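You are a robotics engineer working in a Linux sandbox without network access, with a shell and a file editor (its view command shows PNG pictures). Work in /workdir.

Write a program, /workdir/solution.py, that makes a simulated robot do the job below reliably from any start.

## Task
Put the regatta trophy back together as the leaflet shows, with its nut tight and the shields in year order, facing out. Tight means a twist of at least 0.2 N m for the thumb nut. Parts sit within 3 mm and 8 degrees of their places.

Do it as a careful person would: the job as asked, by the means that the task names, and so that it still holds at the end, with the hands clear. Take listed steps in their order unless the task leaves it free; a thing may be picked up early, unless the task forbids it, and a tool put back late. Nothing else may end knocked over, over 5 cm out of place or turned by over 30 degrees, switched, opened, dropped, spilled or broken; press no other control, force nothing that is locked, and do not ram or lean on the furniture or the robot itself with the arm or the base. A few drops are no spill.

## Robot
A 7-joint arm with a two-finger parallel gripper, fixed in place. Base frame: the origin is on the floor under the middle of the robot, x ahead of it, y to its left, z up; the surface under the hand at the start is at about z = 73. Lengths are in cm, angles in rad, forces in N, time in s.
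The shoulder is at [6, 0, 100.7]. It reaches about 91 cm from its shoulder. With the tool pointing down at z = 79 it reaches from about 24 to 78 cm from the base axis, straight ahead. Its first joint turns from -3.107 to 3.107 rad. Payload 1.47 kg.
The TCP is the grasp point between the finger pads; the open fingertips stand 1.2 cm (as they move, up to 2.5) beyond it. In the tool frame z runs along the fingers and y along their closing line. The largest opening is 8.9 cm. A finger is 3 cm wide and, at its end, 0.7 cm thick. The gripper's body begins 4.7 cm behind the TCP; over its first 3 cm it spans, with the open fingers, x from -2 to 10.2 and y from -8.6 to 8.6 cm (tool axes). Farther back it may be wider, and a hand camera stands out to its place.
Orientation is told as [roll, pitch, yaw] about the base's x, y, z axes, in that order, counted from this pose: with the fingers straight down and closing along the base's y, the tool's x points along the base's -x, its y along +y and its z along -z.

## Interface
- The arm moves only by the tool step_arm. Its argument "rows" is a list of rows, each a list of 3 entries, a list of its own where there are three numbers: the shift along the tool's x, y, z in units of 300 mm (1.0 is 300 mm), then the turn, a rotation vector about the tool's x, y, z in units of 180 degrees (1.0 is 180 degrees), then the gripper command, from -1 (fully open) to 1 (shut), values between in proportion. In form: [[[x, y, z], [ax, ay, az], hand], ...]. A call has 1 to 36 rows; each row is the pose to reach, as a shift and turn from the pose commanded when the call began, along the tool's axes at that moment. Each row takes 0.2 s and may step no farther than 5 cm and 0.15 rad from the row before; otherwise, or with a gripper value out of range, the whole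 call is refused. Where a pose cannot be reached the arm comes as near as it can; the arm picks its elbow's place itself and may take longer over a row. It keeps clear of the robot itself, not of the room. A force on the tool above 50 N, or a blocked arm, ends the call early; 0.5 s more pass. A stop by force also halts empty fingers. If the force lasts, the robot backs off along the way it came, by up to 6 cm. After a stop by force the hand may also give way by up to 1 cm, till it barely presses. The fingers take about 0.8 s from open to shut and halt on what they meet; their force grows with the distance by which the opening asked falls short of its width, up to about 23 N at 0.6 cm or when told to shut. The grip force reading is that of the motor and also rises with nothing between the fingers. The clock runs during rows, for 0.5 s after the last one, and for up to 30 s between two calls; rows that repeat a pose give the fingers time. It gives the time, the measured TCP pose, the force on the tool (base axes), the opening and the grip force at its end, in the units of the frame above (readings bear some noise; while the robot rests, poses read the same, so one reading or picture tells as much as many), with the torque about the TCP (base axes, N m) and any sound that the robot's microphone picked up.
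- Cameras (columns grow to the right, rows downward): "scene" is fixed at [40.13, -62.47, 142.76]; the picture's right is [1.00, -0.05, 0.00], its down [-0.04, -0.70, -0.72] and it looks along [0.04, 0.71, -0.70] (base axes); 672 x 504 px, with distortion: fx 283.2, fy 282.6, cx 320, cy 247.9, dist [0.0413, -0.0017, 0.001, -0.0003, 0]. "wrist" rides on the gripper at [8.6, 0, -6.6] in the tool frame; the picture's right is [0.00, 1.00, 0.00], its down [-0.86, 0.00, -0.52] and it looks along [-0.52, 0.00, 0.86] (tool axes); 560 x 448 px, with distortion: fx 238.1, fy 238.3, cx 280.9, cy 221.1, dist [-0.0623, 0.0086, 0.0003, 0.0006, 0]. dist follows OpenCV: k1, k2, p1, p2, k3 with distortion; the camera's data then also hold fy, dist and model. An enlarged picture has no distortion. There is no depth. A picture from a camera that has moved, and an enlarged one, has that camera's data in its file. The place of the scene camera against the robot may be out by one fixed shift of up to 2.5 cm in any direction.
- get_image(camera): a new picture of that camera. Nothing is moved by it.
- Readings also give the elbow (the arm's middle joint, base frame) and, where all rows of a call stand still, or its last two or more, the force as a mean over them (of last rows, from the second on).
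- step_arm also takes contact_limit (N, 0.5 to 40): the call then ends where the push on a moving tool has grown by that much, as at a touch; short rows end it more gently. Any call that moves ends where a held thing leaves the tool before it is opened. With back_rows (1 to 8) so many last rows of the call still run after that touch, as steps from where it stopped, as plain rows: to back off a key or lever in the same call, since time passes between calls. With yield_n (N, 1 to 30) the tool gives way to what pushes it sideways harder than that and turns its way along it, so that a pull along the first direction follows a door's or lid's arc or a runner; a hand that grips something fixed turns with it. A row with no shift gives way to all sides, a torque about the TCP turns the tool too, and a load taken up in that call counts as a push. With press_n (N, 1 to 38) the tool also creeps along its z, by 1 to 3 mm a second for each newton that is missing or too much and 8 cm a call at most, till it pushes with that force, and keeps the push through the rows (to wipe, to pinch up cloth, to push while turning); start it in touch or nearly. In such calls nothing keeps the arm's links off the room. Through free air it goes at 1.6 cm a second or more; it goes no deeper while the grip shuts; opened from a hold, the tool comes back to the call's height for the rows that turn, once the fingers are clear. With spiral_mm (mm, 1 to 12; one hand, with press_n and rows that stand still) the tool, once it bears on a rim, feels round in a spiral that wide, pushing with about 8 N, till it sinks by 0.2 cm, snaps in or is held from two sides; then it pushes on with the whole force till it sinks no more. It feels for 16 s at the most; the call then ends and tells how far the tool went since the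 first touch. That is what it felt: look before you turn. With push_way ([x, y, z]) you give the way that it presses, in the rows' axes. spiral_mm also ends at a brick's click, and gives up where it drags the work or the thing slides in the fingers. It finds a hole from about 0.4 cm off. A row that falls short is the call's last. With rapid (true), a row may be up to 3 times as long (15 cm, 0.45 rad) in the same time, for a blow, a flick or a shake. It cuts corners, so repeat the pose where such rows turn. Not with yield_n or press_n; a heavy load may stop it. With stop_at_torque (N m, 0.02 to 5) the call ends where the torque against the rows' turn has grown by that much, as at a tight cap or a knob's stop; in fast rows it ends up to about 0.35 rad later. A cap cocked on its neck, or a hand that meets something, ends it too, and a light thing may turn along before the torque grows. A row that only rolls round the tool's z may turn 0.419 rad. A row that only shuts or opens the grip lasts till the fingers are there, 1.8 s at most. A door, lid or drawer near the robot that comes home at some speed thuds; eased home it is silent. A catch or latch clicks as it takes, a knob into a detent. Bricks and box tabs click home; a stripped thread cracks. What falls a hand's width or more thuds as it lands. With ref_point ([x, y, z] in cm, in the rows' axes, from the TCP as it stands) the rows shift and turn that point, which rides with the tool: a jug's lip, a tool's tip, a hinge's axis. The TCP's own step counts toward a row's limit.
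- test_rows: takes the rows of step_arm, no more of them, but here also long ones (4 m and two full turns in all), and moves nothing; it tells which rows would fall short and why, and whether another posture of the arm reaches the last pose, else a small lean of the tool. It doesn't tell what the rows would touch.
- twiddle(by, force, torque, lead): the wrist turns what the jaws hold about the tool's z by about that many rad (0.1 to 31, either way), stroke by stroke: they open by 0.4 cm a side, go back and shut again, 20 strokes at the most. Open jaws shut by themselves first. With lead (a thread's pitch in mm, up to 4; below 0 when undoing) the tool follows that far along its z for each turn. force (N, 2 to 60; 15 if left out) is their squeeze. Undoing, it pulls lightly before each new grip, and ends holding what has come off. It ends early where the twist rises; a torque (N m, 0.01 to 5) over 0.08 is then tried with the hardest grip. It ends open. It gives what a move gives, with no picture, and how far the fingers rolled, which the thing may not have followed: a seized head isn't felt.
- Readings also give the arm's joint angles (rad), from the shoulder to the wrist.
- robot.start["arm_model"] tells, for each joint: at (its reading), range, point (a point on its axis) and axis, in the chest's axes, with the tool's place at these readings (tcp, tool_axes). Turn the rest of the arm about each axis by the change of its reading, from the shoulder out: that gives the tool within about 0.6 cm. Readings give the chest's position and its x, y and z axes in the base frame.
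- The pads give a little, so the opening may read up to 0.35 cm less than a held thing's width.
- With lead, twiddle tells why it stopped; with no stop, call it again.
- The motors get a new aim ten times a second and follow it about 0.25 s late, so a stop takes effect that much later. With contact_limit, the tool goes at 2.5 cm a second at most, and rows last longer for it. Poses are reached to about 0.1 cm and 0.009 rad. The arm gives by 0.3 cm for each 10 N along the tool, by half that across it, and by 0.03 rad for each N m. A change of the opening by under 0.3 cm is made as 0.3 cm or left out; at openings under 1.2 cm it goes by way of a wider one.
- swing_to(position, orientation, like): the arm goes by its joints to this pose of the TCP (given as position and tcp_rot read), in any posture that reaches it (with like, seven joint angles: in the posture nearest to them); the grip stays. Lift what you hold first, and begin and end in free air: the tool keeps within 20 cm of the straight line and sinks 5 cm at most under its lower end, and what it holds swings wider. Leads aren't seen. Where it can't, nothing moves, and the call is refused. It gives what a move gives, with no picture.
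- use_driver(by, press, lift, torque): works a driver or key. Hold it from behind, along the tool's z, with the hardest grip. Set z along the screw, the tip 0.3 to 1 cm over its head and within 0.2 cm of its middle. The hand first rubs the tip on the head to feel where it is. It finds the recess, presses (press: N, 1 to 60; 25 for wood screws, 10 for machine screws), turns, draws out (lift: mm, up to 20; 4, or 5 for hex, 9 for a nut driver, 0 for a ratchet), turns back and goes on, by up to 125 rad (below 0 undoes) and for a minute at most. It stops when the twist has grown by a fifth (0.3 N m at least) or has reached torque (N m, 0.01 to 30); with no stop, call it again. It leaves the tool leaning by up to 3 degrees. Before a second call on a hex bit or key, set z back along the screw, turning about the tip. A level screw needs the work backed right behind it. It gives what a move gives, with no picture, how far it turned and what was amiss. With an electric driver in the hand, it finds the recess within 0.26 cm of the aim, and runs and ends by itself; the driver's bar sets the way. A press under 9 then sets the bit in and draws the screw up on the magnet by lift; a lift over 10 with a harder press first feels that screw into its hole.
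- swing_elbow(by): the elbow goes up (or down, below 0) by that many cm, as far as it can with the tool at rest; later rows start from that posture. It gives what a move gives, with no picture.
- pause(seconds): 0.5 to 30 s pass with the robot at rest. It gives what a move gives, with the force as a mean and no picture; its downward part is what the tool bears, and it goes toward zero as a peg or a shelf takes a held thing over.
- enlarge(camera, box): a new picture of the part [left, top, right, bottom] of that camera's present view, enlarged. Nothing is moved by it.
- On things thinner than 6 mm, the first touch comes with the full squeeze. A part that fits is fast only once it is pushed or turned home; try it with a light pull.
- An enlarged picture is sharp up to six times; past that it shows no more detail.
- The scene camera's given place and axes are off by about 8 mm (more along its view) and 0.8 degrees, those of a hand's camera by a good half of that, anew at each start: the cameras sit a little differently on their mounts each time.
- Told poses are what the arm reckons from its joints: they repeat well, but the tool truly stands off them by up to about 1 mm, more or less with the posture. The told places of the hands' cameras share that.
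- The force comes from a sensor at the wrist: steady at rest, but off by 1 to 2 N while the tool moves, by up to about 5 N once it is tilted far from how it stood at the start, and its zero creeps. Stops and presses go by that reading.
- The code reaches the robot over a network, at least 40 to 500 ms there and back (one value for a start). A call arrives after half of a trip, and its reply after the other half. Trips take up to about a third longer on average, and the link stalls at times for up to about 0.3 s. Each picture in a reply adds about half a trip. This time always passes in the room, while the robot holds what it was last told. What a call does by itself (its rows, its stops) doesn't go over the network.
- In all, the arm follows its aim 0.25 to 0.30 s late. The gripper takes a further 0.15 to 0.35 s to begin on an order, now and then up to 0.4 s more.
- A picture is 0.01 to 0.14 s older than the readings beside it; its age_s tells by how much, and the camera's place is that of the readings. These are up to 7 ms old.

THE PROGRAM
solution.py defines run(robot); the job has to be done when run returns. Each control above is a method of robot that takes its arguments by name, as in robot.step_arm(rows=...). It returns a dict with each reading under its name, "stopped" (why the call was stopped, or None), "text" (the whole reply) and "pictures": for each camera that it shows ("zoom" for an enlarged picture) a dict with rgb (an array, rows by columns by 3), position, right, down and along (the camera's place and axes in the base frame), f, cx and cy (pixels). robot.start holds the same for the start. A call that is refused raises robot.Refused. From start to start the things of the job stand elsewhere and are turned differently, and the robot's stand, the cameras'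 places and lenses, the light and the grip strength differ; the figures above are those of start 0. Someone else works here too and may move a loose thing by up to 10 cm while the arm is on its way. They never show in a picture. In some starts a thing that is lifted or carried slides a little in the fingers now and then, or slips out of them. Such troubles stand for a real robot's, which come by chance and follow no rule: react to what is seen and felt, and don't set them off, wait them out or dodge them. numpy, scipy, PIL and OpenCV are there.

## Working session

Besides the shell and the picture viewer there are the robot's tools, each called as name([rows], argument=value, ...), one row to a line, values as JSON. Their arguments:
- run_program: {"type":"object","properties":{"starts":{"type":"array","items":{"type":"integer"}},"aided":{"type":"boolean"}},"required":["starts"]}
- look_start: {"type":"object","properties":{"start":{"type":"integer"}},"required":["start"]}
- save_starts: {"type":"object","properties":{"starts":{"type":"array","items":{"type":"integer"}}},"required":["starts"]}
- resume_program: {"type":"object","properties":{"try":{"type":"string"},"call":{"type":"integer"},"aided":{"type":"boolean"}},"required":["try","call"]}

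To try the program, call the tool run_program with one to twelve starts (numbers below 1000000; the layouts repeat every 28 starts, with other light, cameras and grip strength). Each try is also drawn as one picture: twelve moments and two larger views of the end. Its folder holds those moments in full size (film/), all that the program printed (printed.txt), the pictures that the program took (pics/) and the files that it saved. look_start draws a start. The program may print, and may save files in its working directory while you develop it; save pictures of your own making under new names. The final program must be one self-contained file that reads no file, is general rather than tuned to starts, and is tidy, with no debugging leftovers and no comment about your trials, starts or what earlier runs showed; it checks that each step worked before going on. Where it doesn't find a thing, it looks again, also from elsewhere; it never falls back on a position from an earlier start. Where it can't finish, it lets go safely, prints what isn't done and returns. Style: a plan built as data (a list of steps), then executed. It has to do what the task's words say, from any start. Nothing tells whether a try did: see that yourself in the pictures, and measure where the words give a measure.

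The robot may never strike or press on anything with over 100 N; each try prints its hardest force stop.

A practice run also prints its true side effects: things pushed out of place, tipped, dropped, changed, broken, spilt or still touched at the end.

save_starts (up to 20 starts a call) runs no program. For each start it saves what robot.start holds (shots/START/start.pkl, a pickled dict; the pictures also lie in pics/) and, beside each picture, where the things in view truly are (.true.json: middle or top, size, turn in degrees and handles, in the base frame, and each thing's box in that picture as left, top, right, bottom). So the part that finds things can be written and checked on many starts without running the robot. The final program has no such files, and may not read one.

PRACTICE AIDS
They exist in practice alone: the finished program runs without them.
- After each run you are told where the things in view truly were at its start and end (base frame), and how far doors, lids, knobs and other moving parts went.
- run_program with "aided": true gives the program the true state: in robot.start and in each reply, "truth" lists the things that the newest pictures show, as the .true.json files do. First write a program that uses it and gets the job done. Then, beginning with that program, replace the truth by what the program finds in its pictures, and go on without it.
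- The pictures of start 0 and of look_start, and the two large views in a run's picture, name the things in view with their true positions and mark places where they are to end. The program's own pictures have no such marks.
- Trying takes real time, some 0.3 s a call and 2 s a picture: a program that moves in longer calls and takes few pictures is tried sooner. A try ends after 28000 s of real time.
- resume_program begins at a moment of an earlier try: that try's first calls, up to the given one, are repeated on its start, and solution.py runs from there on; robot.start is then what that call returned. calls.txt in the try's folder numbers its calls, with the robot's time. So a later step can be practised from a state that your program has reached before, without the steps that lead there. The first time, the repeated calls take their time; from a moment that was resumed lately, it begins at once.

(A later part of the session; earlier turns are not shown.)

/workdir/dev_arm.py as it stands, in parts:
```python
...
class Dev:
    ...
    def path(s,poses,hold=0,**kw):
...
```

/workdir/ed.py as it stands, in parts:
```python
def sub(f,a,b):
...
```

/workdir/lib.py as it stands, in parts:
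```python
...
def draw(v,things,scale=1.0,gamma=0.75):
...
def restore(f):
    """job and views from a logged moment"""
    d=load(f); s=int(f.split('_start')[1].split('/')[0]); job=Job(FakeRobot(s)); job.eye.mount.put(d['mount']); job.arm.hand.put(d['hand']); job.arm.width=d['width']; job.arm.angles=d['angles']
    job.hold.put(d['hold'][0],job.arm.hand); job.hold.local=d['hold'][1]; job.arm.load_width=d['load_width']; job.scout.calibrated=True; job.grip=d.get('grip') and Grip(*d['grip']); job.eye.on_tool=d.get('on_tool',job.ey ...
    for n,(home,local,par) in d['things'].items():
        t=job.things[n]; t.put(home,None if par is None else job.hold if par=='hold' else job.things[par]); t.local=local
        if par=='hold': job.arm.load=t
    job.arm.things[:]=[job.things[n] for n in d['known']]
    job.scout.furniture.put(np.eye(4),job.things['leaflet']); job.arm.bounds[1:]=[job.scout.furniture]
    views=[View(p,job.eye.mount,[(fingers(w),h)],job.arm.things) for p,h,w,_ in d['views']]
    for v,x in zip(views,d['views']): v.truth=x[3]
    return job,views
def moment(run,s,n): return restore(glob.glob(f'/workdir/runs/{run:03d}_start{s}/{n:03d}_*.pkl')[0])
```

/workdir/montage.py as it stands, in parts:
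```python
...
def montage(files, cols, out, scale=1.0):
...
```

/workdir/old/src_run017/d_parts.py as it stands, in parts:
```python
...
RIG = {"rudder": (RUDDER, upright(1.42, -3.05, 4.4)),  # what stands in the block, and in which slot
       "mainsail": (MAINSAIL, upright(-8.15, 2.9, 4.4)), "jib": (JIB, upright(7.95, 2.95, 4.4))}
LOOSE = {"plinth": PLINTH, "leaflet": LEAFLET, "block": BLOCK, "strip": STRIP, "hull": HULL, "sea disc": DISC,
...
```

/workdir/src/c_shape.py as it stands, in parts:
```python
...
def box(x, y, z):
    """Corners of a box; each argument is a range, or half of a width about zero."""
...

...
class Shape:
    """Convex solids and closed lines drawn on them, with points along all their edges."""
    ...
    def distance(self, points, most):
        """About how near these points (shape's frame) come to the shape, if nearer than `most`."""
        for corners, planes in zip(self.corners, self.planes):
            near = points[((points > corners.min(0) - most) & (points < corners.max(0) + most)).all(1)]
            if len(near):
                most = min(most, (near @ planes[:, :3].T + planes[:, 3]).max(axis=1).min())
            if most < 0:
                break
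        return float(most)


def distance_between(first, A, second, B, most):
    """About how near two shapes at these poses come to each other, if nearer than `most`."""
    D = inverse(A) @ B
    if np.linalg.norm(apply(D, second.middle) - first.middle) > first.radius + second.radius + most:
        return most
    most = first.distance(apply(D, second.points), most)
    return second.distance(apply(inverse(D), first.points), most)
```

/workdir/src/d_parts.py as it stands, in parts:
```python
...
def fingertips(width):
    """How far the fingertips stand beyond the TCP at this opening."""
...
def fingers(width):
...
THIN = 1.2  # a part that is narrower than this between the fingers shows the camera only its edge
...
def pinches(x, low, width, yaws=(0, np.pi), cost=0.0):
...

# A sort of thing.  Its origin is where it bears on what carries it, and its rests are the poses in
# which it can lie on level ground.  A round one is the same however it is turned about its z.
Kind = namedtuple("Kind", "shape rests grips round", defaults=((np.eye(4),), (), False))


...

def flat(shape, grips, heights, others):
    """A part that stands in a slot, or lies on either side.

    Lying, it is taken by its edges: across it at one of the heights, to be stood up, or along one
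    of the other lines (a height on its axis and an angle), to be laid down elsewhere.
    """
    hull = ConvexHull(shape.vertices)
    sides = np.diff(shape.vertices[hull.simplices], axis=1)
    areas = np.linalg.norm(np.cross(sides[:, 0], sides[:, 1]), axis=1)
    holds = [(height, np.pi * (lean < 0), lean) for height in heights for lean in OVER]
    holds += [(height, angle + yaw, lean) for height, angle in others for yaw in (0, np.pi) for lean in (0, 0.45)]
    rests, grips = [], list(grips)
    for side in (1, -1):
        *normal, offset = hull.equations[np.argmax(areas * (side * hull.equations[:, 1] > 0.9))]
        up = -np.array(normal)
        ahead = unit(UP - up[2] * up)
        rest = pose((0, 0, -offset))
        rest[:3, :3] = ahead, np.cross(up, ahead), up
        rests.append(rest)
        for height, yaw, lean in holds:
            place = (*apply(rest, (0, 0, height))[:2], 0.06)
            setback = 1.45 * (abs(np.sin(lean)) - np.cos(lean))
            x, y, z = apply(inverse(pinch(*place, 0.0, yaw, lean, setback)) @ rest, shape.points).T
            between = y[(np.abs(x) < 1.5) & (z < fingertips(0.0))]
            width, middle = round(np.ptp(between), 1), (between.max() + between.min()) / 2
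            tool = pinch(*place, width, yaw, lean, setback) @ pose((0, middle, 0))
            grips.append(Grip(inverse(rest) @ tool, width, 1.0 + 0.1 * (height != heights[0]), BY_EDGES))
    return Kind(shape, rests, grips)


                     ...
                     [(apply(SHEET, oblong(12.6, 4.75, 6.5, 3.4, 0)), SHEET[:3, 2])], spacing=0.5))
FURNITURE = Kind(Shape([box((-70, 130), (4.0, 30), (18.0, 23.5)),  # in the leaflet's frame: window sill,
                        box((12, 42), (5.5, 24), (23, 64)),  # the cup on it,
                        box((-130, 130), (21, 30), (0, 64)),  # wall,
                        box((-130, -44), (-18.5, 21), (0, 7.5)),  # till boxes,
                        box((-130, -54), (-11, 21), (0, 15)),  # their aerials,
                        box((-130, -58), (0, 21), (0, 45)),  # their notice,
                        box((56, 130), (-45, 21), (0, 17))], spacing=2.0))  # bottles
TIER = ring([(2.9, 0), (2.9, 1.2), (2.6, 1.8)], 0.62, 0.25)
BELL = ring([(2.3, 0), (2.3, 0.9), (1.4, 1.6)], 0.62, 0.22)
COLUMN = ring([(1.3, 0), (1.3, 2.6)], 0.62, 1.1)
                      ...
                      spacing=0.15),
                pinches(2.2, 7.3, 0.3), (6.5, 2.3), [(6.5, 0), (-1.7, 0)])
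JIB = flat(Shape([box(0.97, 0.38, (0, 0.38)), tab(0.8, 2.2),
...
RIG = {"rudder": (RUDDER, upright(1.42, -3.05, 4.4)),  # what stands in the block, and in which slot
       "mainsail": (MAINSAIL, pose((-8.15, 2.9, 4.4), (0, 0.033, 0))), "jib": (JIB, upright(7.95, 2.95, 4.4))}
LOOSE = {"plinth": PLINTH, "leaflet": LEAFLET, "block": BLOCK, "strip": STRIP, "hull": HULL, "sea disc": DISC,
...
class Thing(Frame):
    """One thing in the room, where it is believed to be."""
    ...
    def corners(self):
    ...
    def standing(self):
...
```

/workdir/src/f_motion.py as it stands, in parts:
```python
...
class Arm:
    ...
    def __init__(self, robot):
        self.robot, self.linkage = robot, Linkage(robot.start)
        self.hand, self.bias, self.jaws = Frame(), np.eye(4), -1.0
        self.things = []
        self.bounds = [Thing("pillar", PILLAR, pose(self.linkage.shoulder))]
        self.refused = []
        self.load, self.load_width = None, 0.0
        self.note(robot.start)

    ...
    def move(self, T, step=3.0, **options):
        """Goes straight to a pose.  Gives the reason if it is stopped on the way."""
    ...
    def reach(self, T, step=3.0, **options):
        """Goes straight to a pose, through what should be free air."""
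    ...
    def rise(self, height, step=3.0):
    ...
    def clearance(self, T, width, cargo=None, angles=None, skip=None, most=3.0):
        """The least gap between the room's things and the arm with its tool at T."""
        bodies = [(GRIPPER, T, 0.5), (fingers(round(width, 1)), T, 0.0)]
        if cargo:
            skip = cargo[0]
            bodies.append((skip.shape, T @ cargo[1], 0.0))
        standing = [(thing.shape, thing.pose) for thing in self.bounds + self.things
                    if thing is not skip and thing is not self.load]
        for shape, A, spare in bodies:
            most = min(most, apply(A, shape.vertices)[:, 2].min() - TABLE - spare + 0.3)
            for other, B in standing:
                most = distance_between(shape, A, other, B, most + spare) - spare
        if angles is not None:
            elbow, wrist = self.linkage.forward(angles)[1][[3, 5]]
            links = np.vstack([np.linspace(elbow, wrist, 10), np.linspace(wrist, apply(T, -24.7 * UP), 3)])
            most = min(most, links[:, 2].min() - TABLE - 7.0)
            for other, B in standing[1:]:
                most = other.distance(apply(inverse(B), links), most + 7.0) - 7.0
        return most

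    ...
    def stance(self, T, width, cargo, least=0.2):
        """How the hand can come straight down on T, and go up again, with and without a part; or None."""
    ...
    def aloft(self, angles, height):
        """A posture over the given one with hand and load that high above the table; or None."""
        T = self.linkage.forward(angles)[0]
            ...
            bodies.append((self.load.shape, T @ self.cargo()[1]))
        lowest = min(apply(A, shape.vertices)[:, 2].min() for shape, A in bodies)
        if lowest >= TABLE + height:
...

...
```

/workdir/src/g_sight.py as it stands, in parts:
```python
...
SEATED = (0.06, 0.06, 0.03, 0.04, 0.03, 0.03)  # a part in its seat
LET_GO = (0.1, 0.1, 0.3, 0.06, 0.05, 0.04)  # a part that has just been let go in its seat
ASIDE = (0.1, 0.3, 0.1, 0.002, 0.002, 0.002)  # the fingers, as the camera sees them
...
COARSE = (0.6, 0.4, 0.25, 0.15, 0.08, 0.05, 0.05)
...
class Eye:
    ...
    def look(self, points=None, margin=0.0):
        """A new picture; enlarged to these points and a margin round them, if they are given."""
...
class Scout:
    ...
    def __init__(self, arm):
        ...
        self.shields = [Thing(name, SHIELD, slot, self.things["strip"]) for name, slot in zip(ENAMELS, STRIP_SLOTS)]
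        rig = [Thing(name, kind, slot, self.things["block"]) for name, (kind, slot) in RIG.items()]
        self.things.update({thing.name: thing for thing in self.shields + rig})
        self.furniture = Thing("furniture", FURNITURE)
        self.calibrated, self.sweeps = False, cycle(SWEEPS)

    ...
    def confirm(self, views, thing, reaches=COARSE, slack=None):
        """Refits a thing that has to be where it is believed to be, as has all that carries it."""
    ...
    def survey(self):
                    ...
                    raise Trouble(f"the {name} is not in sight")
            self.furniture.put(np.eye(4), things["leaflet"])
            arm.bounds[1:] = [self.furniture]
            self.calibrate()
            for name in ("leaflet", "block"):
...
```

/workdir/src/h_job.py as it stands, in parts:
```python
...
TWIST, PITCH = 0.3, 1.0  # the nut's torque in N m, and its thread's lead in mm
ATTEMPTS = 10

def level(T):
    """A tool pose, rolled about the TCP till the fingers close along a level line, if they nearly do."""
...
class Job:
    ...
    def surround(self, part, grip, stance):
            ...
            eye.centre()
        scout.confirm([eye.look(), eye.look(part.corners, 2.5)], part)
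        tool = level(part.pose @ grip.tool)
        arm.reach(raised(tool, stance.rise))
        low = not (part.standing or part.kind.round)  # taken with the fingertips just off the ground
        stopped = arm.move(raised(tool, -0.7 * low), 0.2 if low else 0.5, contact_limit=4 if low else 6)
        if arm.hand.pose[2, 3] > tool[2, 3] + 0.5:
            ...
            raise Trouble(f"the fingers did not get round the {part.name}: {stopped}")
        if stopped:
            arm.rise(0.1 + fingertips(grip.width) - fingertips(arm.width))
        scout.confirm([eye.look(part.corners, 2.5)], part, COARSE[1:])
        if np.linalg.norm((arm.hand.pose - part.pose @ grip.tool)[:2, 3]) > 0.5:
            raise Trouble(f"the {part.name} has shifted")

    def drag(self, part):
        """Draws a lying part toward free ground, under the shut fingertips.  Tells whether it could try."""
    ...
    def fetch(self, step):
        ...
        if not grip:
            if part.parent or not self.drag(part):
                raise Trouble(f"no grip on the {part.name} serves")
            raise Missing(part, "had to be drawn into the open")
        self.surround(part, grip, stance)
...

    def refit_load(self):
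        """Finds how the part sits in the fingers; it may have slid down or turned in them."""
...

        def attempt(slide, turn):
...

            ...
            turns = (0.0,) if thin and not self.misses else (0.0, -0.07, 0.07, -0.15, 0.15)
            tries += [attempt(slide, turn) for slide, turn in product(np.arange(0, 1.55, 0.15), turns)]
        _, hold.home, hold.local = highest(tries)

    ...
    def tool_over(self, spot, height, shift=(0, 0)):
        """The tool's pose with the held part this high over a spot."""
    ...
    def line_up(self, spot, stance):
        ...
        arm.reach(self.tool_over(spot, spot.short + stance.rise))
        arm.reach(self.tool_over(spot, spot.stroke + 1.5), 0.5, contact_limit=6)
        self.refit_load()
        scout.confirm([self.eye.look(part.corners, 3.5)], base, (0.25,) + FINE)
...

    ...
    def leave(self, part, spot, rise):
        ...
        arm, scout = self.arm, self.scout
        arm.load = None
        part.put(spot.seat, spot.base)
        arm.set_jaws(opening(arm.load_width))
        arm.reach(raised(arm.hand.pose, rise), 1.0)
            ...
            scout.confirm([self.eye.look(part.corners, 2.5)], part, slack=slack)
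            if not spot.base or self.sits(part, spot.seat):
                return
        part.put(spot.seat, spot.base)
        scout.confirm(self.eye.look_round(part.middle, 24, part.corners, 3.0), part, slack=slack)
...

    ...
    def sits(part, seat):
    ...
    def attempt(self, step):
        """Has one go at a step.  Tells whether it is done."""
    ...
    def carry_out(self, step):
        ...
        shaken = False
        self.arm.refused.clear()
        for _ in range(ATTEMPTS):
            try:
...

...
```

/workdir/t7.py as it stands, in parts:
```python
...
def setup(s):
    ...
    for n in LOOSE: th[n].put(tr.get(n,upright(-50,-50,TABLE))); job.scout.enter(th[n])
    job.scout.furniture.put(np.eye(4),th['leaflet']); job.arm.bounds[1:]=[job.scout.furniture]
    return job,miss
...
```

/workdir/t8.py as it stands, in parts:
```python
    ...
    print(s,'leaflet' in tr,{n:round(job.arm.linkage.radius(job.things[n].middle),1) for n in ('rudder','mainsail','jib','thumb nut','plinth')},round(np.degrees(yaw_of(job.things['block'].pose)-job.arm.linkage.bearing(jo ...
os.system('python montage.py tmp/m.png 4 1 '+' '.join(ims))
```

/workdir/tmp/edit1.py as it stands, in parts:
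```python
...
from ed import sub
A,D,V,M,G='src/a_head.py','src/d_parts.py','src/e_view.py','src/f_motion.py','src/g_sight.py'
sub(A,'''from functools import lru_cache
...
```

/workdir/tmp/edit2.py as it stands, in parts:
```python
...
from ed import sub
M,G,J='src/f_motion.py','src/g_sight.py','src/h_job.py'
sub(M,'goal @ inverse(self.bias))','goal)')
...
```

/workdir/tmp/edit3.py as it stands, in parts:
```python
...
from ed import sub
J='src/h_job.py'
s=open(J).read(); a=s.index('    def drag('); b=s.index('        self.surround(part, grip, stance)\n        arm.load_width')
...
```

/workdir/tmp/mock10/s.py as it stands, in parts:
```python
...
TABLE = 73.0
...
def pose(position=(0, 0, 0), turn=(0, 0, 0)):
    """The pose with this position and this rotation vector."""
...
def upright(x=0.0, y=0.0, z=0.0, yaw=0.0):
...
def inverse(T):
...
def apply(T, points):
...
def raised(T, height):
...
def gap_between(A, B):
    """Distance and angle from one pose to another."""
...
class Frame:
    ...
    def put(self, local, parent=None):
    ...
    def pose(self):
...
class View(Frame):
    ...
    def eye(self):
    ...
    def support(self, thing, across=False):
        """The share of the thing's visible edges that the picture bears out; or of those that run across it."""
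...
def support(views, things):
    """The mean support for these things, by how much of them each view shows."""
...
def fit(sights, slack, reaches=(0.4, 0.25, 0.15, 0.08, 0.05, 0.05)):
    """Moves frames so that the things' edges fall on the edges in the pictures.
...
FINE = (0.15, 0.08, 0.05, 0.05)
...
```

```bash
cd /workdir && awk '/^mainsail c/{f=1} f' runs/018_start14/printed.txt | cut -c1-200 | head -24; echo; awk '/^mainsail c/{f=1} /^jib c/{f=0} f' runs/018_start1/printed.txt | cut -c1-200; cat t12.py
```

```text
mainsail c 445 t 923.5 cpu 107
  grip w 0.3 lean -1 cost 0.04 rise 9.0 [0.5 0.4 0.  1.6 0.  1.2 1.1]
   centre [ 8.71  0.01 -6.8 ] bias [-0.09  0.1  -0.03]
  104_conf_mainsail c 451 [0.66, 0.86] [ 0.04  0.03 -0.  ] [-0.2  1.7  0.8] true-off [0.1 0.2 0.1]
  105_conf_mainsail c 454 [0.78, 0.84] [ 0.02  0.04 -0.01] [-0.2  2.   0.5] true-off [0.1 0.1 0.1]
  106_held_mainsail c 457 [0.55] [0.   0.   0.02] [0.2 0.  0.2] w0.28 true-off [ 0.   0.1 -2.8]
  spot hull [-2.9  0.   2.6] 1.0 short 0.0 lean 1 cost 0.04 rise 9.0 [0.9 0.1 0.  1.7 0.  1.4 1.6]
  107_conf_plinth c 461 [0.76]  true-off [ 0.1  0.  -0. ]
    step_arm c 463 [38.85, 38.38, 100.96] [-1.2, -0.3, 0.2] w 0.28  stopped in row 11: the force on the tool changed by as much as was ask 
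the hand did not get there: stopped in row 11: the force on the tool changed by as much as was asked; the commanded pose now lies on the row's line, as far along as the tool got; trying again
mainsail c 464 t 955.7 cpu 110
  spot hull [-2.9  0.   2.6] 1.0 short 0.0 lean 1 cost 0.04 rise 9.0 [ 0.9  0.1  0.   1.7 -0.   1.4  1.6]
  108_conf_plinth c 467 [0.77]  true-off [ 0.1  0.  -0. ]
    step_arm c 469 [38.83, 38.4, 100.97] [-0.9, -0.1, 0.1] w 0.28  stopped in row 11: the force on the tool changed by as much as was ask 
the hand did not get there: stopped in row 11: the force on the tool changed by as much as was asked; the commanded pose now lies on the row's line, as far along as the tool got; trying again
mainsail c 470 t 965.0 cpu 111
  spot block [-8.2  2.9  4.4] 1.0 short 0.0 lean -2 cost 0.05 rise 9.0 [0.5 0.4 0.  1.6 0.  1.2 1.1]
  109_conf_block c 474 [0.87]  true-off [ 0.1  0.1 -0. ]
    step_arm c 476 [56.46, 27.52, 92.1] [-0.9, -0.1, 0.5] w 0.28  stopped in row 11: the force on the tool changed by as much as was ask 
the hand did not get there: stopped in row 11: the force on the tool changed by as much as was asked; the commanded pose now lies on the row's line, as far along as the tool got; trying again
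mainsail c 477 t 975.1 cpu 112
  spot block [-8.2  2.9  4.4] 1.0 short 0.0 lean -2 cost 0.05 rise 9.0 [0.5 0.4 0.  1.6 0.  1.2 1. ]
  110_conf_block c 480 [0.87]  true-off [ 0.1  0.1 -0. ]
    step_arm c 482 [56.5, 27.54, 92.08] [-1.1, -0.1, 0.2] w 0.28  stopped in row 11: the force on the tool changed by as much as was ask 

mainsail c 512 t 1115.5 cpu 116
  grip w 0.3 lean 14 cost 0.27 rise 9.0 [ 0.5  0.9  0.   0.7 -0.2  1.4  1.3]
   centre [ 8.74 -0.01 -6.8 ] bias [-0.11  0.05 -0.02]
  110_conf_mainsail c 519 [0.79, 0.8] [-0.01 -0.01  0.  ] [-0.5 -0.9  0.7] true-off [ 0.3 -0.2 -0.1]
  111_conf_mainsail c 522 [0.71, 0.82] [-0.    0.03  0.  ] [-0.3 -0.8  0.5] true-off [ 0.3 -0.2 -0.1]
  112_held_mainsail c 525 [0.72] [0.01 0.01 0.  ] [-0.1  0.1  0.1] w0.53 true-off [ 0.3 -0.1 -0. ]
  spot hull [-2.9  0.   2.6] 1.0 short 0.0 lean 15 cost 0.3 rise 9.0 [ 0.7  0.5  0.   1.1  0.2  1.6 -1.9]
  113_conf_plinth c 530 [0.72]  true-off [ 0.1  0.  -0.1]
  114_held_mainsail c 533 [0.69] [-0.01  0.    0.  ] [-0.4  0.   0.5] w0.53 true-off [-0.2  0.1  0. ]
  115_conf_plinth c 534 [0.74]  true-off [ 0.2  0.  -0.1]
    step_arm c 537 [47.95, 41.79, 98.38] [-0.4, 0.6, 1.1] w 0.53  stopped in row 5: the force on the tool changed by as much as was aske 
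    step_arm c 538 [48.03, 41.92, 98.29] [-1.0, 0.6, 6.1] w 0.53 spiral  
    step_arm c 539 [48.04, 41.93, 98.28] [-0.7, 0.4, 0.9] w 0.53  stopped in row 4: the force on the tool changed by as much as was aske 
    step_arm c 540 [48.28, 41.73, 98.21] [-0.9, 0.7, 5.6] w 0.53 spiral  
    step_arm c 541 [48.32, 41.74, 98.21] [-0.5, 0.5, 0.5] w 0.53  stopped in row 4: the force on the tool changed by as much as was aske 
    step_arm c 542 [47.71, 42.0, 98.12] [-0.3, -0.2, 6.5] w 0.53 spiral  
   inserted [ 0.37 -0.1   1.85] [-0.3, -0.2, 6.5]
the mainsail does not go in; trying again
mainsail c 543 t 1224.8 cpu 122
  spot hull [-2.9  0.   2.6] 1.0 short 0.0 lean 16 cost 0.31 rise 9.0 [ 0.7  0.5  0.   1.1  0.2  1.6 -1.9]
  116_conf_plinth c 546 [0.74]  true-off [ 0.2  0.  -0.1]
  117_held_mainsail c 549 [0.72] [-0.01  0.   -0.01] [ 0.1 -0.1  0.2] w0.53 true-off [-0.   0.1  0.1]
  118_conf_plinth c 550 [0.73]  true-off [ 0.2 -0.  -0.1]
    step_arm c 553 [47.94, 41.68, 98.07] [-0.7, 0.4, -0.2] w 0.53  stopped in row 5: the force on the tool changed by as much as was aske 
    step_arm c 554 [47.98, 41.77, 95.83] [-1.5, -0.7, 6.9] w 0.53 spiral  
   inserted [-0.   -0.17 -0.37] [-1.1, 0.4, 2.8]
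  119_conf_mainsail c 558 [0.72, 0.76] [ 0.05 -0.14  0.25] [ 0.  -0.6  0.4] true-off [-0.1  0.  -0.5]
  120_conf_mainsail c 566 [0.7, 0.81] [ 0.04  0.02 -0.27] [ 0.7  0.3 -0.3] true-off [0.  0.  0.1]
from t11 import *
HELD=(0.06,0.02,0.06,0.005,0.008,0.008)
for s in map(int,sys.argv[1:]):
    d=f'runs/017_start{s}'; on,vs=nominal(d); ys=[]
    for f in sorted(glob.glob(d+'/*_conf_*.pkl'))[:12]:
        w=load(f)['views'][-1][2] if load(f)['views'] else 0
        if 1.6<w<1.9: ys.append(offs(restore(f)[1][-1:],w,on)[0][1])
    on=pose((0,-np.median(ys),0))@on; prev=None
    for f in sorted(glob.glob(d+'/*_held_*.pkl')):
        job,vs=restore(f); p=job.arm.load; v=vs[0]; hold=job.hold; hand=job.arm.hand
        if p.kind.round or p.name=='hull': continue
        hand.put(v.local@inverse(on)); v.hand=[(v.hand[0][0],hand.pose)]
        n=int(os.path.basename(f)[:3]); g=glob.glob(d+f'/{n-1:03d}_conf_{p.name.split()[0]}.pkl')
        if g:
            j2,v2=restore(g[0]); D=inverse(v2[-1].local@inverse(on))@j2.things[p.name].pose@inverse(p.local); home=pose((D[0,3],0,D[2,3]),(0,turn_of(D)[1],0))
        elif v.focal[0]<450 and 'shield' in p.name: continue
        down=-hand.pose[2,:3]*(1,0,1); row=[]
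        for sl in np.arange(0,1.3,0.15):
            hold.put(pose(sl*down)@home,hand); fit([(v,p)],{hold:HELD},FINE[1:]); row.append(v.support(p,True))
            if sl==0: d0=inverse(hold.home)@hold.local; s0=v.support(p)
        rot=[]
        for t in (-0.2,-0.1,-0.05,0.05,0.1,0.2):
          for sl in (0,0.3,0.6):
            hold.put(pose(sl*down,(0,t,0))@home,hand); fit([(v,p)],{hold:HELD},FINE[1:]); rot.append(v.support(p,True))
        print(s,os.path.basename(f)[:-4].ljust(18),int(v.focal[0]),'lean',round(np.degrees(np.arcsin(hand.pose[2,0]))),f'{s0:.2f}',(np.array(row)*100).astype(int),'rot',int(max(rot)*100),d0[:3,3].round(2),np.degrees(turn_of(d0)).round(1))
```

```bash
cd /workdir && cat > t21.py <<'E'
from lib import *
for d in sorted(glob.glob('runs/018_start*')):
    for f in sorted(glob.glob(d+'/*_mainsail.pkl'))[:4]:
        job,vs=restore(f); p=job.things['mainsail']; v=vs[-1]
        t=[x for x in v.truth or [] if x['name']=='mainsail']
        if not t: continue
        t=t[0]; off=p.pose[:3,:3].T@(np.array(t['centre'])-p.middle)
        b=[x for x in v.truth if x['name']=='sail block']
        ob=job.things['block'].pose[:3,:3].T@(np.array(b[0]['centre'])-job.things['block'].middle) if b else None
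        print(os.path.basename(d)[4:],os.path.basename(f)[:-4],'tilt',t['tilt'],'fit',np.degrees(-p.pose[2,0]).round(1),'off',off.round(2),'block off',ob if ob is None else ob.round(2),'cam x',apply(inverse(p.pose),v.eye).round(0))
E
python t21.py
```

```text
start1 110_conf_mainsail tilt 2 fit 1.0 off [ 0.31  0.05 -0.12] block off [ 0.01  0.06 -0.04] cam x [ 8. -0. 28.]
start1 111_conf_mainsail tilt 2 fit 1.1 off [ 0.3   0.05 -0.1 ] block off [ 0.02  0.06 -0.02] cam x [ 8. -0. 19.]
start1 112_held_mainsail tilt 2 fit 1.0 off [ 0.28  0.06 -0.03] block off [ 0.02  0.06 -0.02] cam x [ 8. -0. 19.]
start1 114_held_mainsail tilt 1 fit -0.0 off [ 0.2  -0.02  0.  ] block off None cam x [ 8.  0. 19.]
start10 099_conf_mainsail tilt 2 fit 2.3 off [ 0.08  0.06 -0.01] block off [-0.03  0.14 -0.  ] cam x [ 8.  0. 28.]
start10 100_conf_mainsail tilt 2 fit 2.5 off [ 0.05  0.08 -0.02] block off [-0.05  0.14 -0.03] cam x [ 8.  0. 19.]
start10 101_held_mainsail tilt 2 fit 2.5 off [-0.03  0.07  0.01] block off [-0.05  0.14 -0.03] cam x [ 8.  1. 19.]
start10 103_held_mainsail tilt 0 fit 0.5 off [ 0.11 -0.03  0.01] block off None cam x [ 8.  1. 19.]
start12 104_conf_mainsail tilt 2 fit 1.6 off [ 0.01 -0.09 -0.08] block off [-0.11 -0.02 -0.03] cam x [-7. -0. 26.]
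start12 105_conf_mainsail tilt 2 fit 2.0 off [ 0.01 -0.02 -0.03] block off [-0.1   0.02 -0.01] cam x [-7. -0. 17.]
start12 106_held_mainsail tilt 2 fit 1.8 off [-0.   -0.09  0.02] block off [-0.1   0.02 -0.01] cam x [-7. -0. 17.]
start12 108_held_mainsail tilt 1 fit 0.5 off [ 0.03 -0.05  0.05] block off None cam x [-7. -0. 17.]
start13 101_conf_mainsail tilt 2 fit 1.9 off [ 0.14  0.02 -0.03] block off [ 0.    0.01 -0.  ] cam x [11.  0. 25.]
start13 102_conf_mainsail tilt 2 fit 1.6 off [ 0.17 -0.01 -0.05] block off [-0.01 -0.01 -0.  ] cam x [11. -0. 16.]
start13 103_held_mainsail tilt 2 fit 1.5 off [ 0.11 -0.05 -0.01] block off [-0.01 -0.01 -0.  ] cam x [11.  0. 16.]
start13 105_held_mainsail tilt 1 fit -0.7 off [ 0.06 -0.09  0.01] block off None cam x [11.  0. 16.]
start14 104_conf_mainsail tilt 2 fit 3.6 off [0.04 0.21 0.1 ] block off [0.12 0.21 0.  ] cam x [10.  0. 26.]
start14 105_conf_mainsail tilt 2 fit 3.9 off [0.04 0.15 0.11] block off [ 0.15  0.17 -0.01] cam x [11. -0. 16.]
start14 106_held_mainsail tilt 2 fit 3.8 off [ 0.17  0.07 -2.78] block off [ 0.07  0.11 -0.01] cam x [11. -0. 16.]
start14 113_held_mainsail tilt 1 fit 1.9 off [ 0.18  0.16 -2.76] block off [ 0.    0.16 -0.04] cam x [11. -0. 16.]
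start2 105_conf_mainsail tilt 2 fit 2.6 off [-0.02  0.07 -0.04] block off [-0.05  0.1  -0.04] cam x [-7. -0. 26.]
start2 106_conf_mainsail tilt 2 fit 3.1 off [0.05 0.1  0.01] block off [ 0.01  0.12 -0.03] cam x [-6. -0. 17.]
start2 107_held_mainsail tilt 2 fit 3.0 off [ 0.04  0.08 -0.04] block off [ 0.01  0.12 -0.03] cam x [-6.  0. 17.]
start2 109_held_mainsail tilt 0 fit 0.7 off [0.01 0.09 0.04] block off None cam x [-6.  0. 17.]
start5 112_conf_mainsail tilt 2 fit 2.5 off [-0.15  0.08 -0.05] block off [-0.19  0.12 -0.05] cam x [-7. -0. 27.]
start5 113_conf_mainsail tilt 2 fit 3.1 off [-0.12  0.07  0.02] block off [-0.16  0.12 -0.03] cam x [-7. -0. 18.]
start5 114_held_mainsail tilt 2 fit 2.9 off [-0.19  0.13  0.1 ] block off [-0.16  0.12 -0.03] cam x [-7.  0. 18.]
start5 116_held_mainsail tilt 1 fit 0.1 off [-0.08  0.15  0.04] block off None cam x [-7. -0. 18.]
start6 102_conf_mainsail tilt 2 fit -0.1 off [ 0.47 -0.01 -0.17] block off [ 0.12 -0.08 -0.01] cam x [11.  1. 26.]
start6 103_conf_mainsail tilt 2 fit 0.5 off [ 0.41 -0.01 -0.15] block off [ 0.13 -0.09 -0.03] cam x [11.  0. 17.]
start6 104_held_mainsail tilt 1 fit 0.5 off [ 0.16 -0.06 -0.03] block off [ 0.05 -0.15 -0.03] cam x [11.  0. 17.]
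start6 106_held_mainsail tilt 0 fit -0.1 off [ 0.3  -0.07 -0.05] block off None cam x [11.  0. 17.]
start7 102_conf_mainsail tilt 2 fit 0.8 off [ 0.38  0.08 -0.1 ] block off [ 0.07  0.08 -0.01] cam x [11. -0. 26.]
start7 103_conf_mainsail tilt 2 fit 4.3 off [-0.01  0.09  0.13] block off [ 0.09  0.09 -0.02] cam x [10. -0. 18.]
start7 104_conf_mainsail tilt 2 fit 4.4 off [-0.    0.07  0.14] block off [ 0.09  0.06 -0.01] cam x [11. -0. 26.]
start7 105_conf_mainsail tilt 2 fit 3.6 off [0.07 0.07 0.07] block off [ 0.09  0.07 -0.02] cam x [12. -0. 17.]
start8 108_conf_mainsail tilt 2 fit 2.3 off [0.17 0.06 0.  ] block off [ 0.06  0.04 -0.  ] cam x [ 8.  0. 28.]
start8 109_conf_mainsail tilt 2 fit 2.3 off [ 0.15  0.07 -0.04] block off [ 0.05  0.04 -0.03] cam x [ 9.  0. 19.]
start8 110_held_mainsail tilt 2 fit 2.2 off [ 0.12 -0.02  0.07] block off [ 0.05  0.04 -0.03] cam x [ 9.  0. 19.]
start8 112_held_mainsail tilt 1 fit -0.9 off [ 0.01 -0.05 -0.02] block off None cam x [ 9.  0. 19.]
start9 102_conf_mainsail tilt 2 fit 2.7 off [-0.02  0.03 -0.01] block off [-0.01  0.07 -0.02] cam x [-8. -0. 25.]
start9 103_conf_mainsail tilt 2 fit 2.8 off [ 0.07  0.1  -0.02] block off [ 0.03  0.1  -0.04] cam x [-7. -0. 16.]
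start9 104_held_mainsail tilt 2 fit 2.7 off [0.06 0.02 0.05] block off [ 0.05 -0.04 -0.04] cam x [-7. -0. 16.]
start9 106_held_mainsail tilt 1 fit 0.9 off [ 0.05  0.04 -0.44] block off None cam x [-7. -0. 16.]
```

```bash
cd /workdir && cp -r src old/src_run018 && cat > p1.py <<'E'
from ed import sub
D,C,F,G,H='src/d_parts.py','src/c_shape.py','src/f_motion.py','src/g_sight.py','src/h_job.py'
sub(D,'''# A sort of thing.  Its origin is where it bears on what carries it, and its rests are the poses in
# which it can lie on level ground.  A round one is the same however it is turned about its z.
Kind = namedtuple("Kind", "shape rests grips round", defaults=((np.eye(4),), (), False))''',
'''# A sort of thing.  Its origin is where it bears on what carries it, and its rests are the poses in
# which it can lie on level ground.  A round one is the same however it is turned about its z.  The
# sag is how it tips under its own weight within the play of a slot.
Kind = namedtuple("Kind", "shape rests grips round sag", defaults=((np.eye(4),), (), False, np.eye(4)))''')
sub(D,'def flat(shape, grips, heights, others):','def flat(shape, grips, heights, others, sag=0.0):')
sub(D,'    return Kind(shape, rests, grips)\n','    return Kind(shape, rests, grips, sag=pose(turn=(0, sag, 0)))\n')
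sub(D,'pinches(2.2, 7.3, 0.3), (6.5, 2.3), [(6.5, 0), (-1.7, 0)])','pinches(2.8, 7.3, 0.3), (6.5, 2.3), [(6.5, 0), (-1.7, 0)], sag=0.033)')
sub(D,'pose((-8.15, 2.9, 4.4), (0, 0.033, 0))','upright(-8.15, 2.9, 4.4)')
sub(D,'''FURNITURE = Kind(Shape([box((-70, 130), (4.0, 30), (18.0, 23.5)),  # in the leaflet's frame: window sill,
                        box((12, 42), (5.5, 24), (23, 64)),  # the cup on it,
                        box((-130, 130), (21, 30), (0, 64)),  # wall,
                        box((-130, -44), (-18.5, 21), (0, 7.5)),  # till boxes,
                        box((-130, -54), (-11, 21), (0, 15)),  # their aerials,
                        box((-130, -58), (0, 21), (0, 45)),  # their notice,
                        box((56, 130), (-45, 21), (0, 17))], spacing=2.0))  # bottles
''','''FURNITURE = Kind(Shape([box((-70, 130), (4.0, 30), (18.0, 23.5)),  # in the leaflet's frame: window sill,
                        box((12, 42), (5.5, 24), (23, 64)),  # the cup on it,
                        box((-130, 130), (21, 30), (0, 64))], spacing=2.0))  # wall
CLUTTER = Kind(Shape([box((-130, -44), (-18.5, 21), (0, 7.5)),  # likewise, all the room that till boxes may take,
                      box((-130, -54), (-11, 21), (0, 15)),  # their aerials,
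                      box((-130, -58), (0, 21), (0, 45)),  # their notice,
                      box((56, 130), (-45, 21), (0, 17))], spacing=2.0))  # and bottles
''')
sub(D,'(2.6, 1.8)], 0.62, 0.25)','(2.6, 1.8)], 0.62, 0.1)')
sub(D,'(1.4, 1.6)], 0.62, 0.22)','(1.4, 1.6)], 0.62, 0.05)')
sub(C,'''            if most < 0:
                break
''','')
sub(F,'''        self.refused = []
''','''        self.refused, self.leeway = [], 0.0
''')
sub(F,'''        """The least gap between the room's things and the arm with its tool at T."""
        bodies =''','''        """The least gap between the room's things and the arm with its tool at T.

        Round a part that is skipped, the hand may feel its way into the clutter's room by the leeway.
        """
        leeway = self.leeway if skip else 0.0
        bodies =''')
sub(F,'''        standing = [(thing.shape, thing.pose) for thing in self.bounds + self.things
                    if thing is not skip and thing is not self.load]''','''        standing = [(thing.shape, thing.pose, leeway * (thing.kind is CLUTTER))
                    for thing in self.bounds + self.things if thing is not skip and thing is not self.load]''')
sub(F,'''            for other, B in standing:
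                most = distance_between(shape, A, other, B, most + spare) - spare''','''            for other, B, give in standing:
                most = distance_between(shape, A, other, B, most + spare - give) - spare + give''')
sub(F,'for other, B in standing[1:]:','for other, B, _ in standing[1:]:')
sub(G,'''        self.furniture = Thing("furniture", FURNITURE)
''','')
sub(G,'''            self.furniture.put(np.eye(4), things["leaflet"])
            arm.bounds[1:] = [self.furniture]
''','''            arm.bounds[1:] = [Thing("furniture", kind, parent=things["leaflet"]) for kind in (FURNITURE, CLUTTER)]
''')
sub(G,'Thing(name, kind, slot, self.things["block"])','Thing(name, kind, slot @ kind.sag, self.things["block"])')
sub(G,'''LET_GO = ''','''EDGE_ON = (0.06, 0.06, 0.03, 0.04, 0.002, 0.03)  # the same, where the camera cannot see it tip
LET_GO = ''')
sub(H,'''        scout.confirm([eye.look(), eye.look(part.corners, 2.5)], part)
        tool = level(part.pose @ grip.tool)
        arm.reach(raised(tool, stance.rise))
        low = not (part.standing or part.kind.round)  # taken with the fingertips just off the ground
''','''        slack = {part: EDGE_ON} if part.parent and grip.width < THIN else None
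        scout.confirm([eye.look(), eye.look(part.corners, 2.5)], part, slack=slack)
        tool = level(part.pose @ grip.tool)
        arm.reach(raised(tool, stance.rise))
        low = underside(fingers(grip.width), tool) < underside(part.shape, part.pose) + 0.3  # so feel for the ground
''')
sub(H,'''        if stopped:
            arm.rise(0.1 + fingertips(grip.width) - fingertips(arm.width))
        scout.confirm([eye.look(part.corners, 2.5)], part, COARSE[1:])''','''        if stopped:
            arm.rise(0.1 + fingertips(grip.width) - fingertips(arm.width))
        elif low:
            arm.move(tool)
        scout.confirm([eye.look(part.corners, 2.5)], part, COARSE[1:], slack)''')
sub(C,'''def distance_between(''','''def underside(shape, T):
    """The height of the lowest point of a shape at this pose."""
    return float(apply(T, shape.vertices)[:, 2].min())


def distance_between(''')
sub(F,'apply(A, shape.vertices)[:, 2].min() - TABLE - spare + 0.3','underside(shape, A) - TABLE - spare + 0.3')
sub(F,'''        over = apply(T @ hold, part.shape.vertices)[:, 2].max() \\
            - apply(T, fingers(round(width, 1)).vertices)[:, 2].min()''','''        over = apply(T @ hold, part.shape.vertices)[:, 2].max() - underside(fingers(round(width, 1)), T)''')
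sub(F,'lowest = min(apply(A, shape.vertices)[:, 2].min() for shape, A in bodies)','lowest = min(underside(*body) for body in bodies)')
sub(H,'''            if part.parent or not self.drag(part):
                raise''','''            if part.parent or not self.drag(part):
                arm.leeway += 2.5
                raise''')
sub(H,'''        self.arm.refused.clear()
''','''        self.arm.refused, self.arm.leeway = [], 0.0
''')
sub(H,'ATTEMPTS = 10','ATTEMPTS = 12')
sub(H,'''            tries += [attempt(slide, turn) for slide, turn in product(np.arange(0, 1.55, 0.15), turns)]''',
'''            slides = np.arange(0, max(part.corners[:, 2].max() - underside(fingers(self.arm.width), hand.pose), 0.5), 0.15)
            tries += [attempt(slide, turn) for slide, turn in product(slides, turns)]''')
sub(H,'''        arm.reach(self.tool_over(spot, spot.stroke + 1.5), 0.5, contact_limit=6)
        self.refit_load()''','''        if arm.move(self.tool_over(spot, spot.stroke + 1.5), 0.5, contact_limit=6):
            arm.rise(1.5)  # the part hangs lower than was thought
        self.refit_load()''')
sub(H,'''        arm.load = None
        part.put(spot.seat, spot.base)
''','''        arm.load, seat = None, spot.seat @ part.kind.sag if spot.base else spot.seat
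        part.put(seat, spot.base)
''')
sub(H,'''            if not spot.base or self.sits(part, spot.seat):
                return
        part.put(spot.seat, spot.base)''','''            if not spot.base or self.sits(part, spot.seat):
                return
        part.put(seat, spot.base)''')
sub('lib.py',"job.scout.furniture.put(np.eye(4),job.things['leaflet']); job.arm.bounds[1:]=[job.scout.furniture]","job.arm.bounds[1:]=[Thing('furniture',k,parent=job.things['leaflet']) for k in (FURNITURE,CLUTTER)]")
sub('t7.py',"job.scout.furniture.put(np.eye(4),th['leaflet']); job.arm.bounds[1:]=[job.scout.furniture]","job.arm.bounds[1:]=[Thing('furniture',k,parent=th['leaflet']) for k in (FURNITURE,CLUTTER)]")
E
python p1.py && cat > t22.py <<'E'
from lib import *
# slide search on logged in-hand views
for d in sorted(glob.glob('runs/018_start*'))[int(sys.argv[1])::2]:
    out=[]
    for f in sorted(glob.glob(d+'/*_held_*.pkl')):
        job,vs=restore(f); p=job.arm.load; v=vs[0]
        if not p: continue
        job.eye.look=lambda *a: v
        old=job.hold.local.copy(); job.hold.local=job.hold.home; t0=time.time()
        job.refit_load(); dt=time.time()-t0
        offs=[np.array(x["centre"]) - p.middle for x in v.truth or [] if p.name.split()[-1] in x["name"] or p.name in x["name"]]
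        off=min(offs,key=np.linalg.norm) if offs else np.zeros(3)
        if np.linalg.norm(off)>0.35 or gap_between(old,job.hold.local)[0]>0.15 or dt>2: print(f[5:],'moved',round(gap_between(old,job.hold.local)[0],2),'true-off',off.round(2),'dt',round(dt,1),flush=True)
E
(python t22.py 0 > tmp/a.txt 2>&1 & python t22.py 1 > tmp/b.txt 2>&1; wait; cat tmp/a.txt tmp/b.txt)
```

```text
018_start14/106_held_mainsail.pkl moved 0.0 true-off [ 0.04  0.08 -2.79] dt 0.9
018_start14/113_held_mainsail.pkl moved 0.0 true-off [ 0.17  0.09 -2.76] dt 0.9
018_start13/098_held_rudder.pkl moved 0.0 true-off [ 0.08 -0.11 -0.83] dt 0.1
018_start7/097_held_rudder.pkl moved 0.0 true-off [ 0.34 -0.13  0.05] dt 0.1
018_start9/106_held_mainsail.pkl moved 0.0 true-off [ 0.05 -0.01 -0.44] dt 0.8
```

```bash
cd /workdir && cat > t23.py <<'E'
from lib import *
ims=[]
for a in sys.argv[1:]:
    s,n,true=a.split(':'); job,vs=moment(18,int(s),int(n)); p=job.arm.load; v=vs[0]; hold=job.hold; hand=job.arm.hand; home=hold.home; row=[];row2=[]
    ims.append(draw(v,[p]))
    for sl in np.arange(0,3.7,0.15):
        hold.put(pose(-sl*hand.pose[2,:3]*(1,0,1))@home,hand); fit([(v,p)],{hold:job.grip.slack},FINE[1:]); row.append(v.support(p,True)); row2.append(v.support(p))
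    print(a,(np.array(row)*100).astype(int)); print(a,(np.array(row2)*100).astype(int))
    hold.put(pose(-float(true)*hand.pose[2,:3]*(1,0,1))@home,hand); fit([(v,p)],{hold:job.grip.slack},FINE[1:]); ims.append(draw(v,[p]))
montage(ims,2,'tmp/m.png')
E
python t23.py 14:106:2.8 13:98:0.83 9:106:0.44
```

```text
14:106:2.8 [31 37 42 45 45 34 26 46 34 48 40 47 40 35 44 40 44 59 58 47 53 52 49 42 43]
14:106:2.8 [55 57 59 60 62 62 64 65 66 68 67 69 70 70 72 72 72 74 74 73 74 75 75 75 74]
13:98:0.83 [20 27 39 54 66 65 31 27 28 22 22 11 13 32 38 33 34 44 49 48 44 44 24 23 18]
13:98:0.83 [61 65 71 79 85 85 76 73 72 67 64 60 57 58 57 54 51 49 49 47 46 46 39 37 35]
9:106:0.44 [72 67 68 49 45 38 29 30 35 36 40 40 45 40 43 37 30 31 40 44 49 51 45 43 41]
9:106:0.44 [82 81 83 80 78 77 74 73 73 73 73 71 71 69 69 67 65 65 66 66 66 66 65 62 62]
```

View /workdir/tmp/m.png

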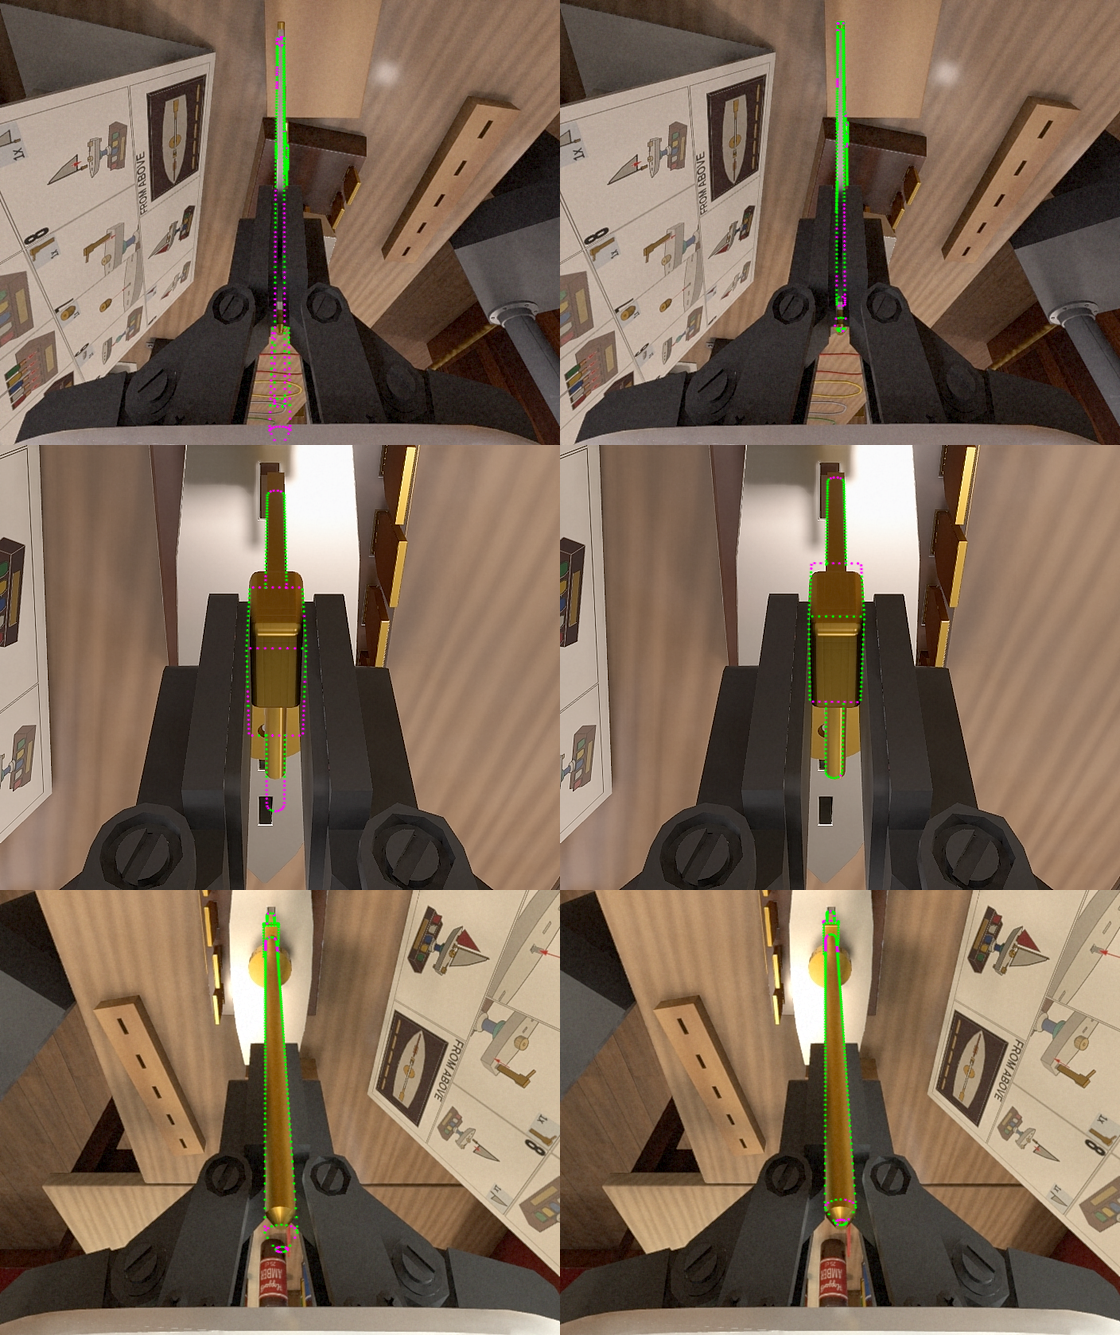

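```bash
cd /workdir && grep -h -B1 -A1 "spiral" runs/018_start*/printed.txt runs/017_start*/printed.txt | grep -v "^--" | cut -c1-150 | grep "spiral [a-z]" | head; grep -h -c "spiral" runs/018_start*/printed.txt | tr '\n' ' '; echo; sed -n '535,556p' runs/018_start1/calls.txt | cut -c1-260; awk '/^rudder c/{f=1} /^mainsail c/{f=0} f' runs/018_start13/printed.txt | cut -c1-170; grep -rl "first touch\|since the first" runs/0*/printed.txt | head -3
```

```text
    step_arm c 592 [52.83, 38.54, 94.24] [-0.9, 0.8, 1.0] w 0.32 spiral stopped in row 3: it sank and bears again, or is held from two sides;  
    step_arm c 122 [63.79, -26.9, 80.06] [0.0, -0.6, 0.0] w 0.39 spiral stopped in row 3: it sank and bears again, or is held from two sides;  
    step_arm c 181 [65.42, -18.64, 79.93] [0.1, -0.5, 0.5] w 0.39 spiral stopped in row 3: it sank and bears again, or is held from two sides;  
    step_arm c 213 [46.11, 33.43, 79.89] [-0.3, 0.9, -0.1] w 0.4 spiral stopped in row 3: it sank and bears again, or is held from two sides;  
    step_arm c 443 [48.27, 38.73, 92.43] [0.5, -0.8, 0.6] w 1.0 spiral stopped in row 3: it sank and bears again, or is held from two sides;  
    step_arm c 445 [48.57, 38.61, 89.6] [0.6, -0.4, 1.6] w 1.0 spiral stopped in row 3: it sank and bears again, or is held from two sides;  
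    step_arm c 447 [48.4, 38.37, 89.54] [0.3, -0.4, 1.6] w 1.0 spiral stopped in row 3: it sank and bears again, or is held from two sides;  
    step_arm c 441 [44.6, 32.55, 89.0] [-0.2, -0.2, 0.1] w 0.99 spiral stopped in row 3: it sank and bears again, or is held from two sides;  
    step_arm c 483 [30.69, 50.91, 95.97] [0.5, -2.3, 0.5] w 0.27 spiral stopped in row 3: it sank and bears again, or is held from two sides;  
    step_arm c 145 [37.54, 38.75, 79.96] [-0.4, 1.0, -0.1] w 0.4 spiral stopped in row 3: it sank and bears again, or is held from two sides;  
5 2 0 5 4 2 2 1 3 1 2 2 
535 1160.9 s step_arm
536 1164.8 s step_arm
537 1166.6 s step_arm
538 1184.2 s step_arm
539 1185.8 s step_arm
540 1203.5 s step_arm
541 1205.2 s step_arm
542 1222.7 s step_arm
543 1224.8 s step_arm
544 1226.3 s swing_to
545 1227.6 s step_arm
546 1228.0 s enlarge
547 1230.4 s step_arm
548 1233.7 s step_arm
549 1234.1 s enlarge
550 1236.2 s enlarge
551 1238.8 s step_arm
552 1242.9 s step_arm
553 1244.7 s step_arm
554 1263.6 s step_arm
555 1265.1 s step_arm
556 1267.2 s step_arm
rudder c 417 t 834.9 cpu 95
  grip w 1.0 lean 0 cost 0.34 rise 6.0 [0.3 0.3 0.  1.9 0.  0.9 1.2]
   centre [ 8.58 -0.01 -6.75] bias [ 0.12 -0.03  0.02]
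  094_conf_rudder c 425 [0.88, 0.83] [ 0.01  0.03 -0.  ] [-0.9  1.8 -0.5] true-off [ 0. -0. -0.]
  095_conf_rudder c 428 [0.9, 0.89] [ 0.06  0.05 -0.01] [-0.   2.3 -0.5] true-off [-0.  -0.1 -0.1]
  096_held_rudder c 431 [0.83] [-0.03 -0.01  0.03] [-0.2 -0.1  0.4] w1.0 true-off [ 0.1 -0.1 -0.1]
  spot hull [7.6 0.  2.6] 1.0 short 0.0 lean -1 cost 0.52 rise 6.0 [0.7 0.4 0.  1.6 0.  1.2 1.4]
  097_conf_plinth c 436 [0.88]  true-off [-0.1 -0.  -0.1]
  098_held_rudder c 439 [0.6] [ 0.02 -0.   -0.  ] [-0.1  0.2 -0.1] w1.0 true-off [ 0.1 -0.1 -0.8]
  099_conf_plinth c 440 [0.86]  true-off [-0.1 -0.  -0.1]
    step_arm c 442 [48.49, 38.64, 93.53] [-0.5, -0.2, 1.5] w 1.0  stopped in row 11: the force on the tool changed by as much as was ask 
    step_arm c 443 [48.27, 38.73, 92.43] [0.5, -0.8, 0.6] w 1.0 spiral stopped in row 3: it sank and bears again, or is held from two sides;  
    step_arm c 444 [48.32, 38.77, 92.39] [0.9, 0.3, 0.3] w 1.0  stopped in row 4: the force on the tool changed by as much as was aske 
    step_arm c 445 [48.57, 38.61, 89.6] [0.6, -0.4, 1.6] w 1.0 spiral stopped in row 3: it sank and bears again, or is held from two sides;  
    step_arm c 446 [48.54, 38.58, 89.59] [-0.2, -0.6, 1.3] w 1.0  stopped in row 3: the force on the tool changed by as much as was aske 
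    step_arm c 447 [48.4, 38.37, 89.54] [0.3, -0.4, 1.6] w 1.0 spiral stopped in row 3: it sank and bears again, or is held from two sides;  
   inserted [ 0.03 -0.09  0.6 ] [0.3, -0.4, 1.6]
  100_conf_rudder c 450 [0.81, 0.94] [ 0.01 -0.   -0.01] [ 1.9 -0.3 -0.8] true-off [-0.1 -0.1 -0. ]
```

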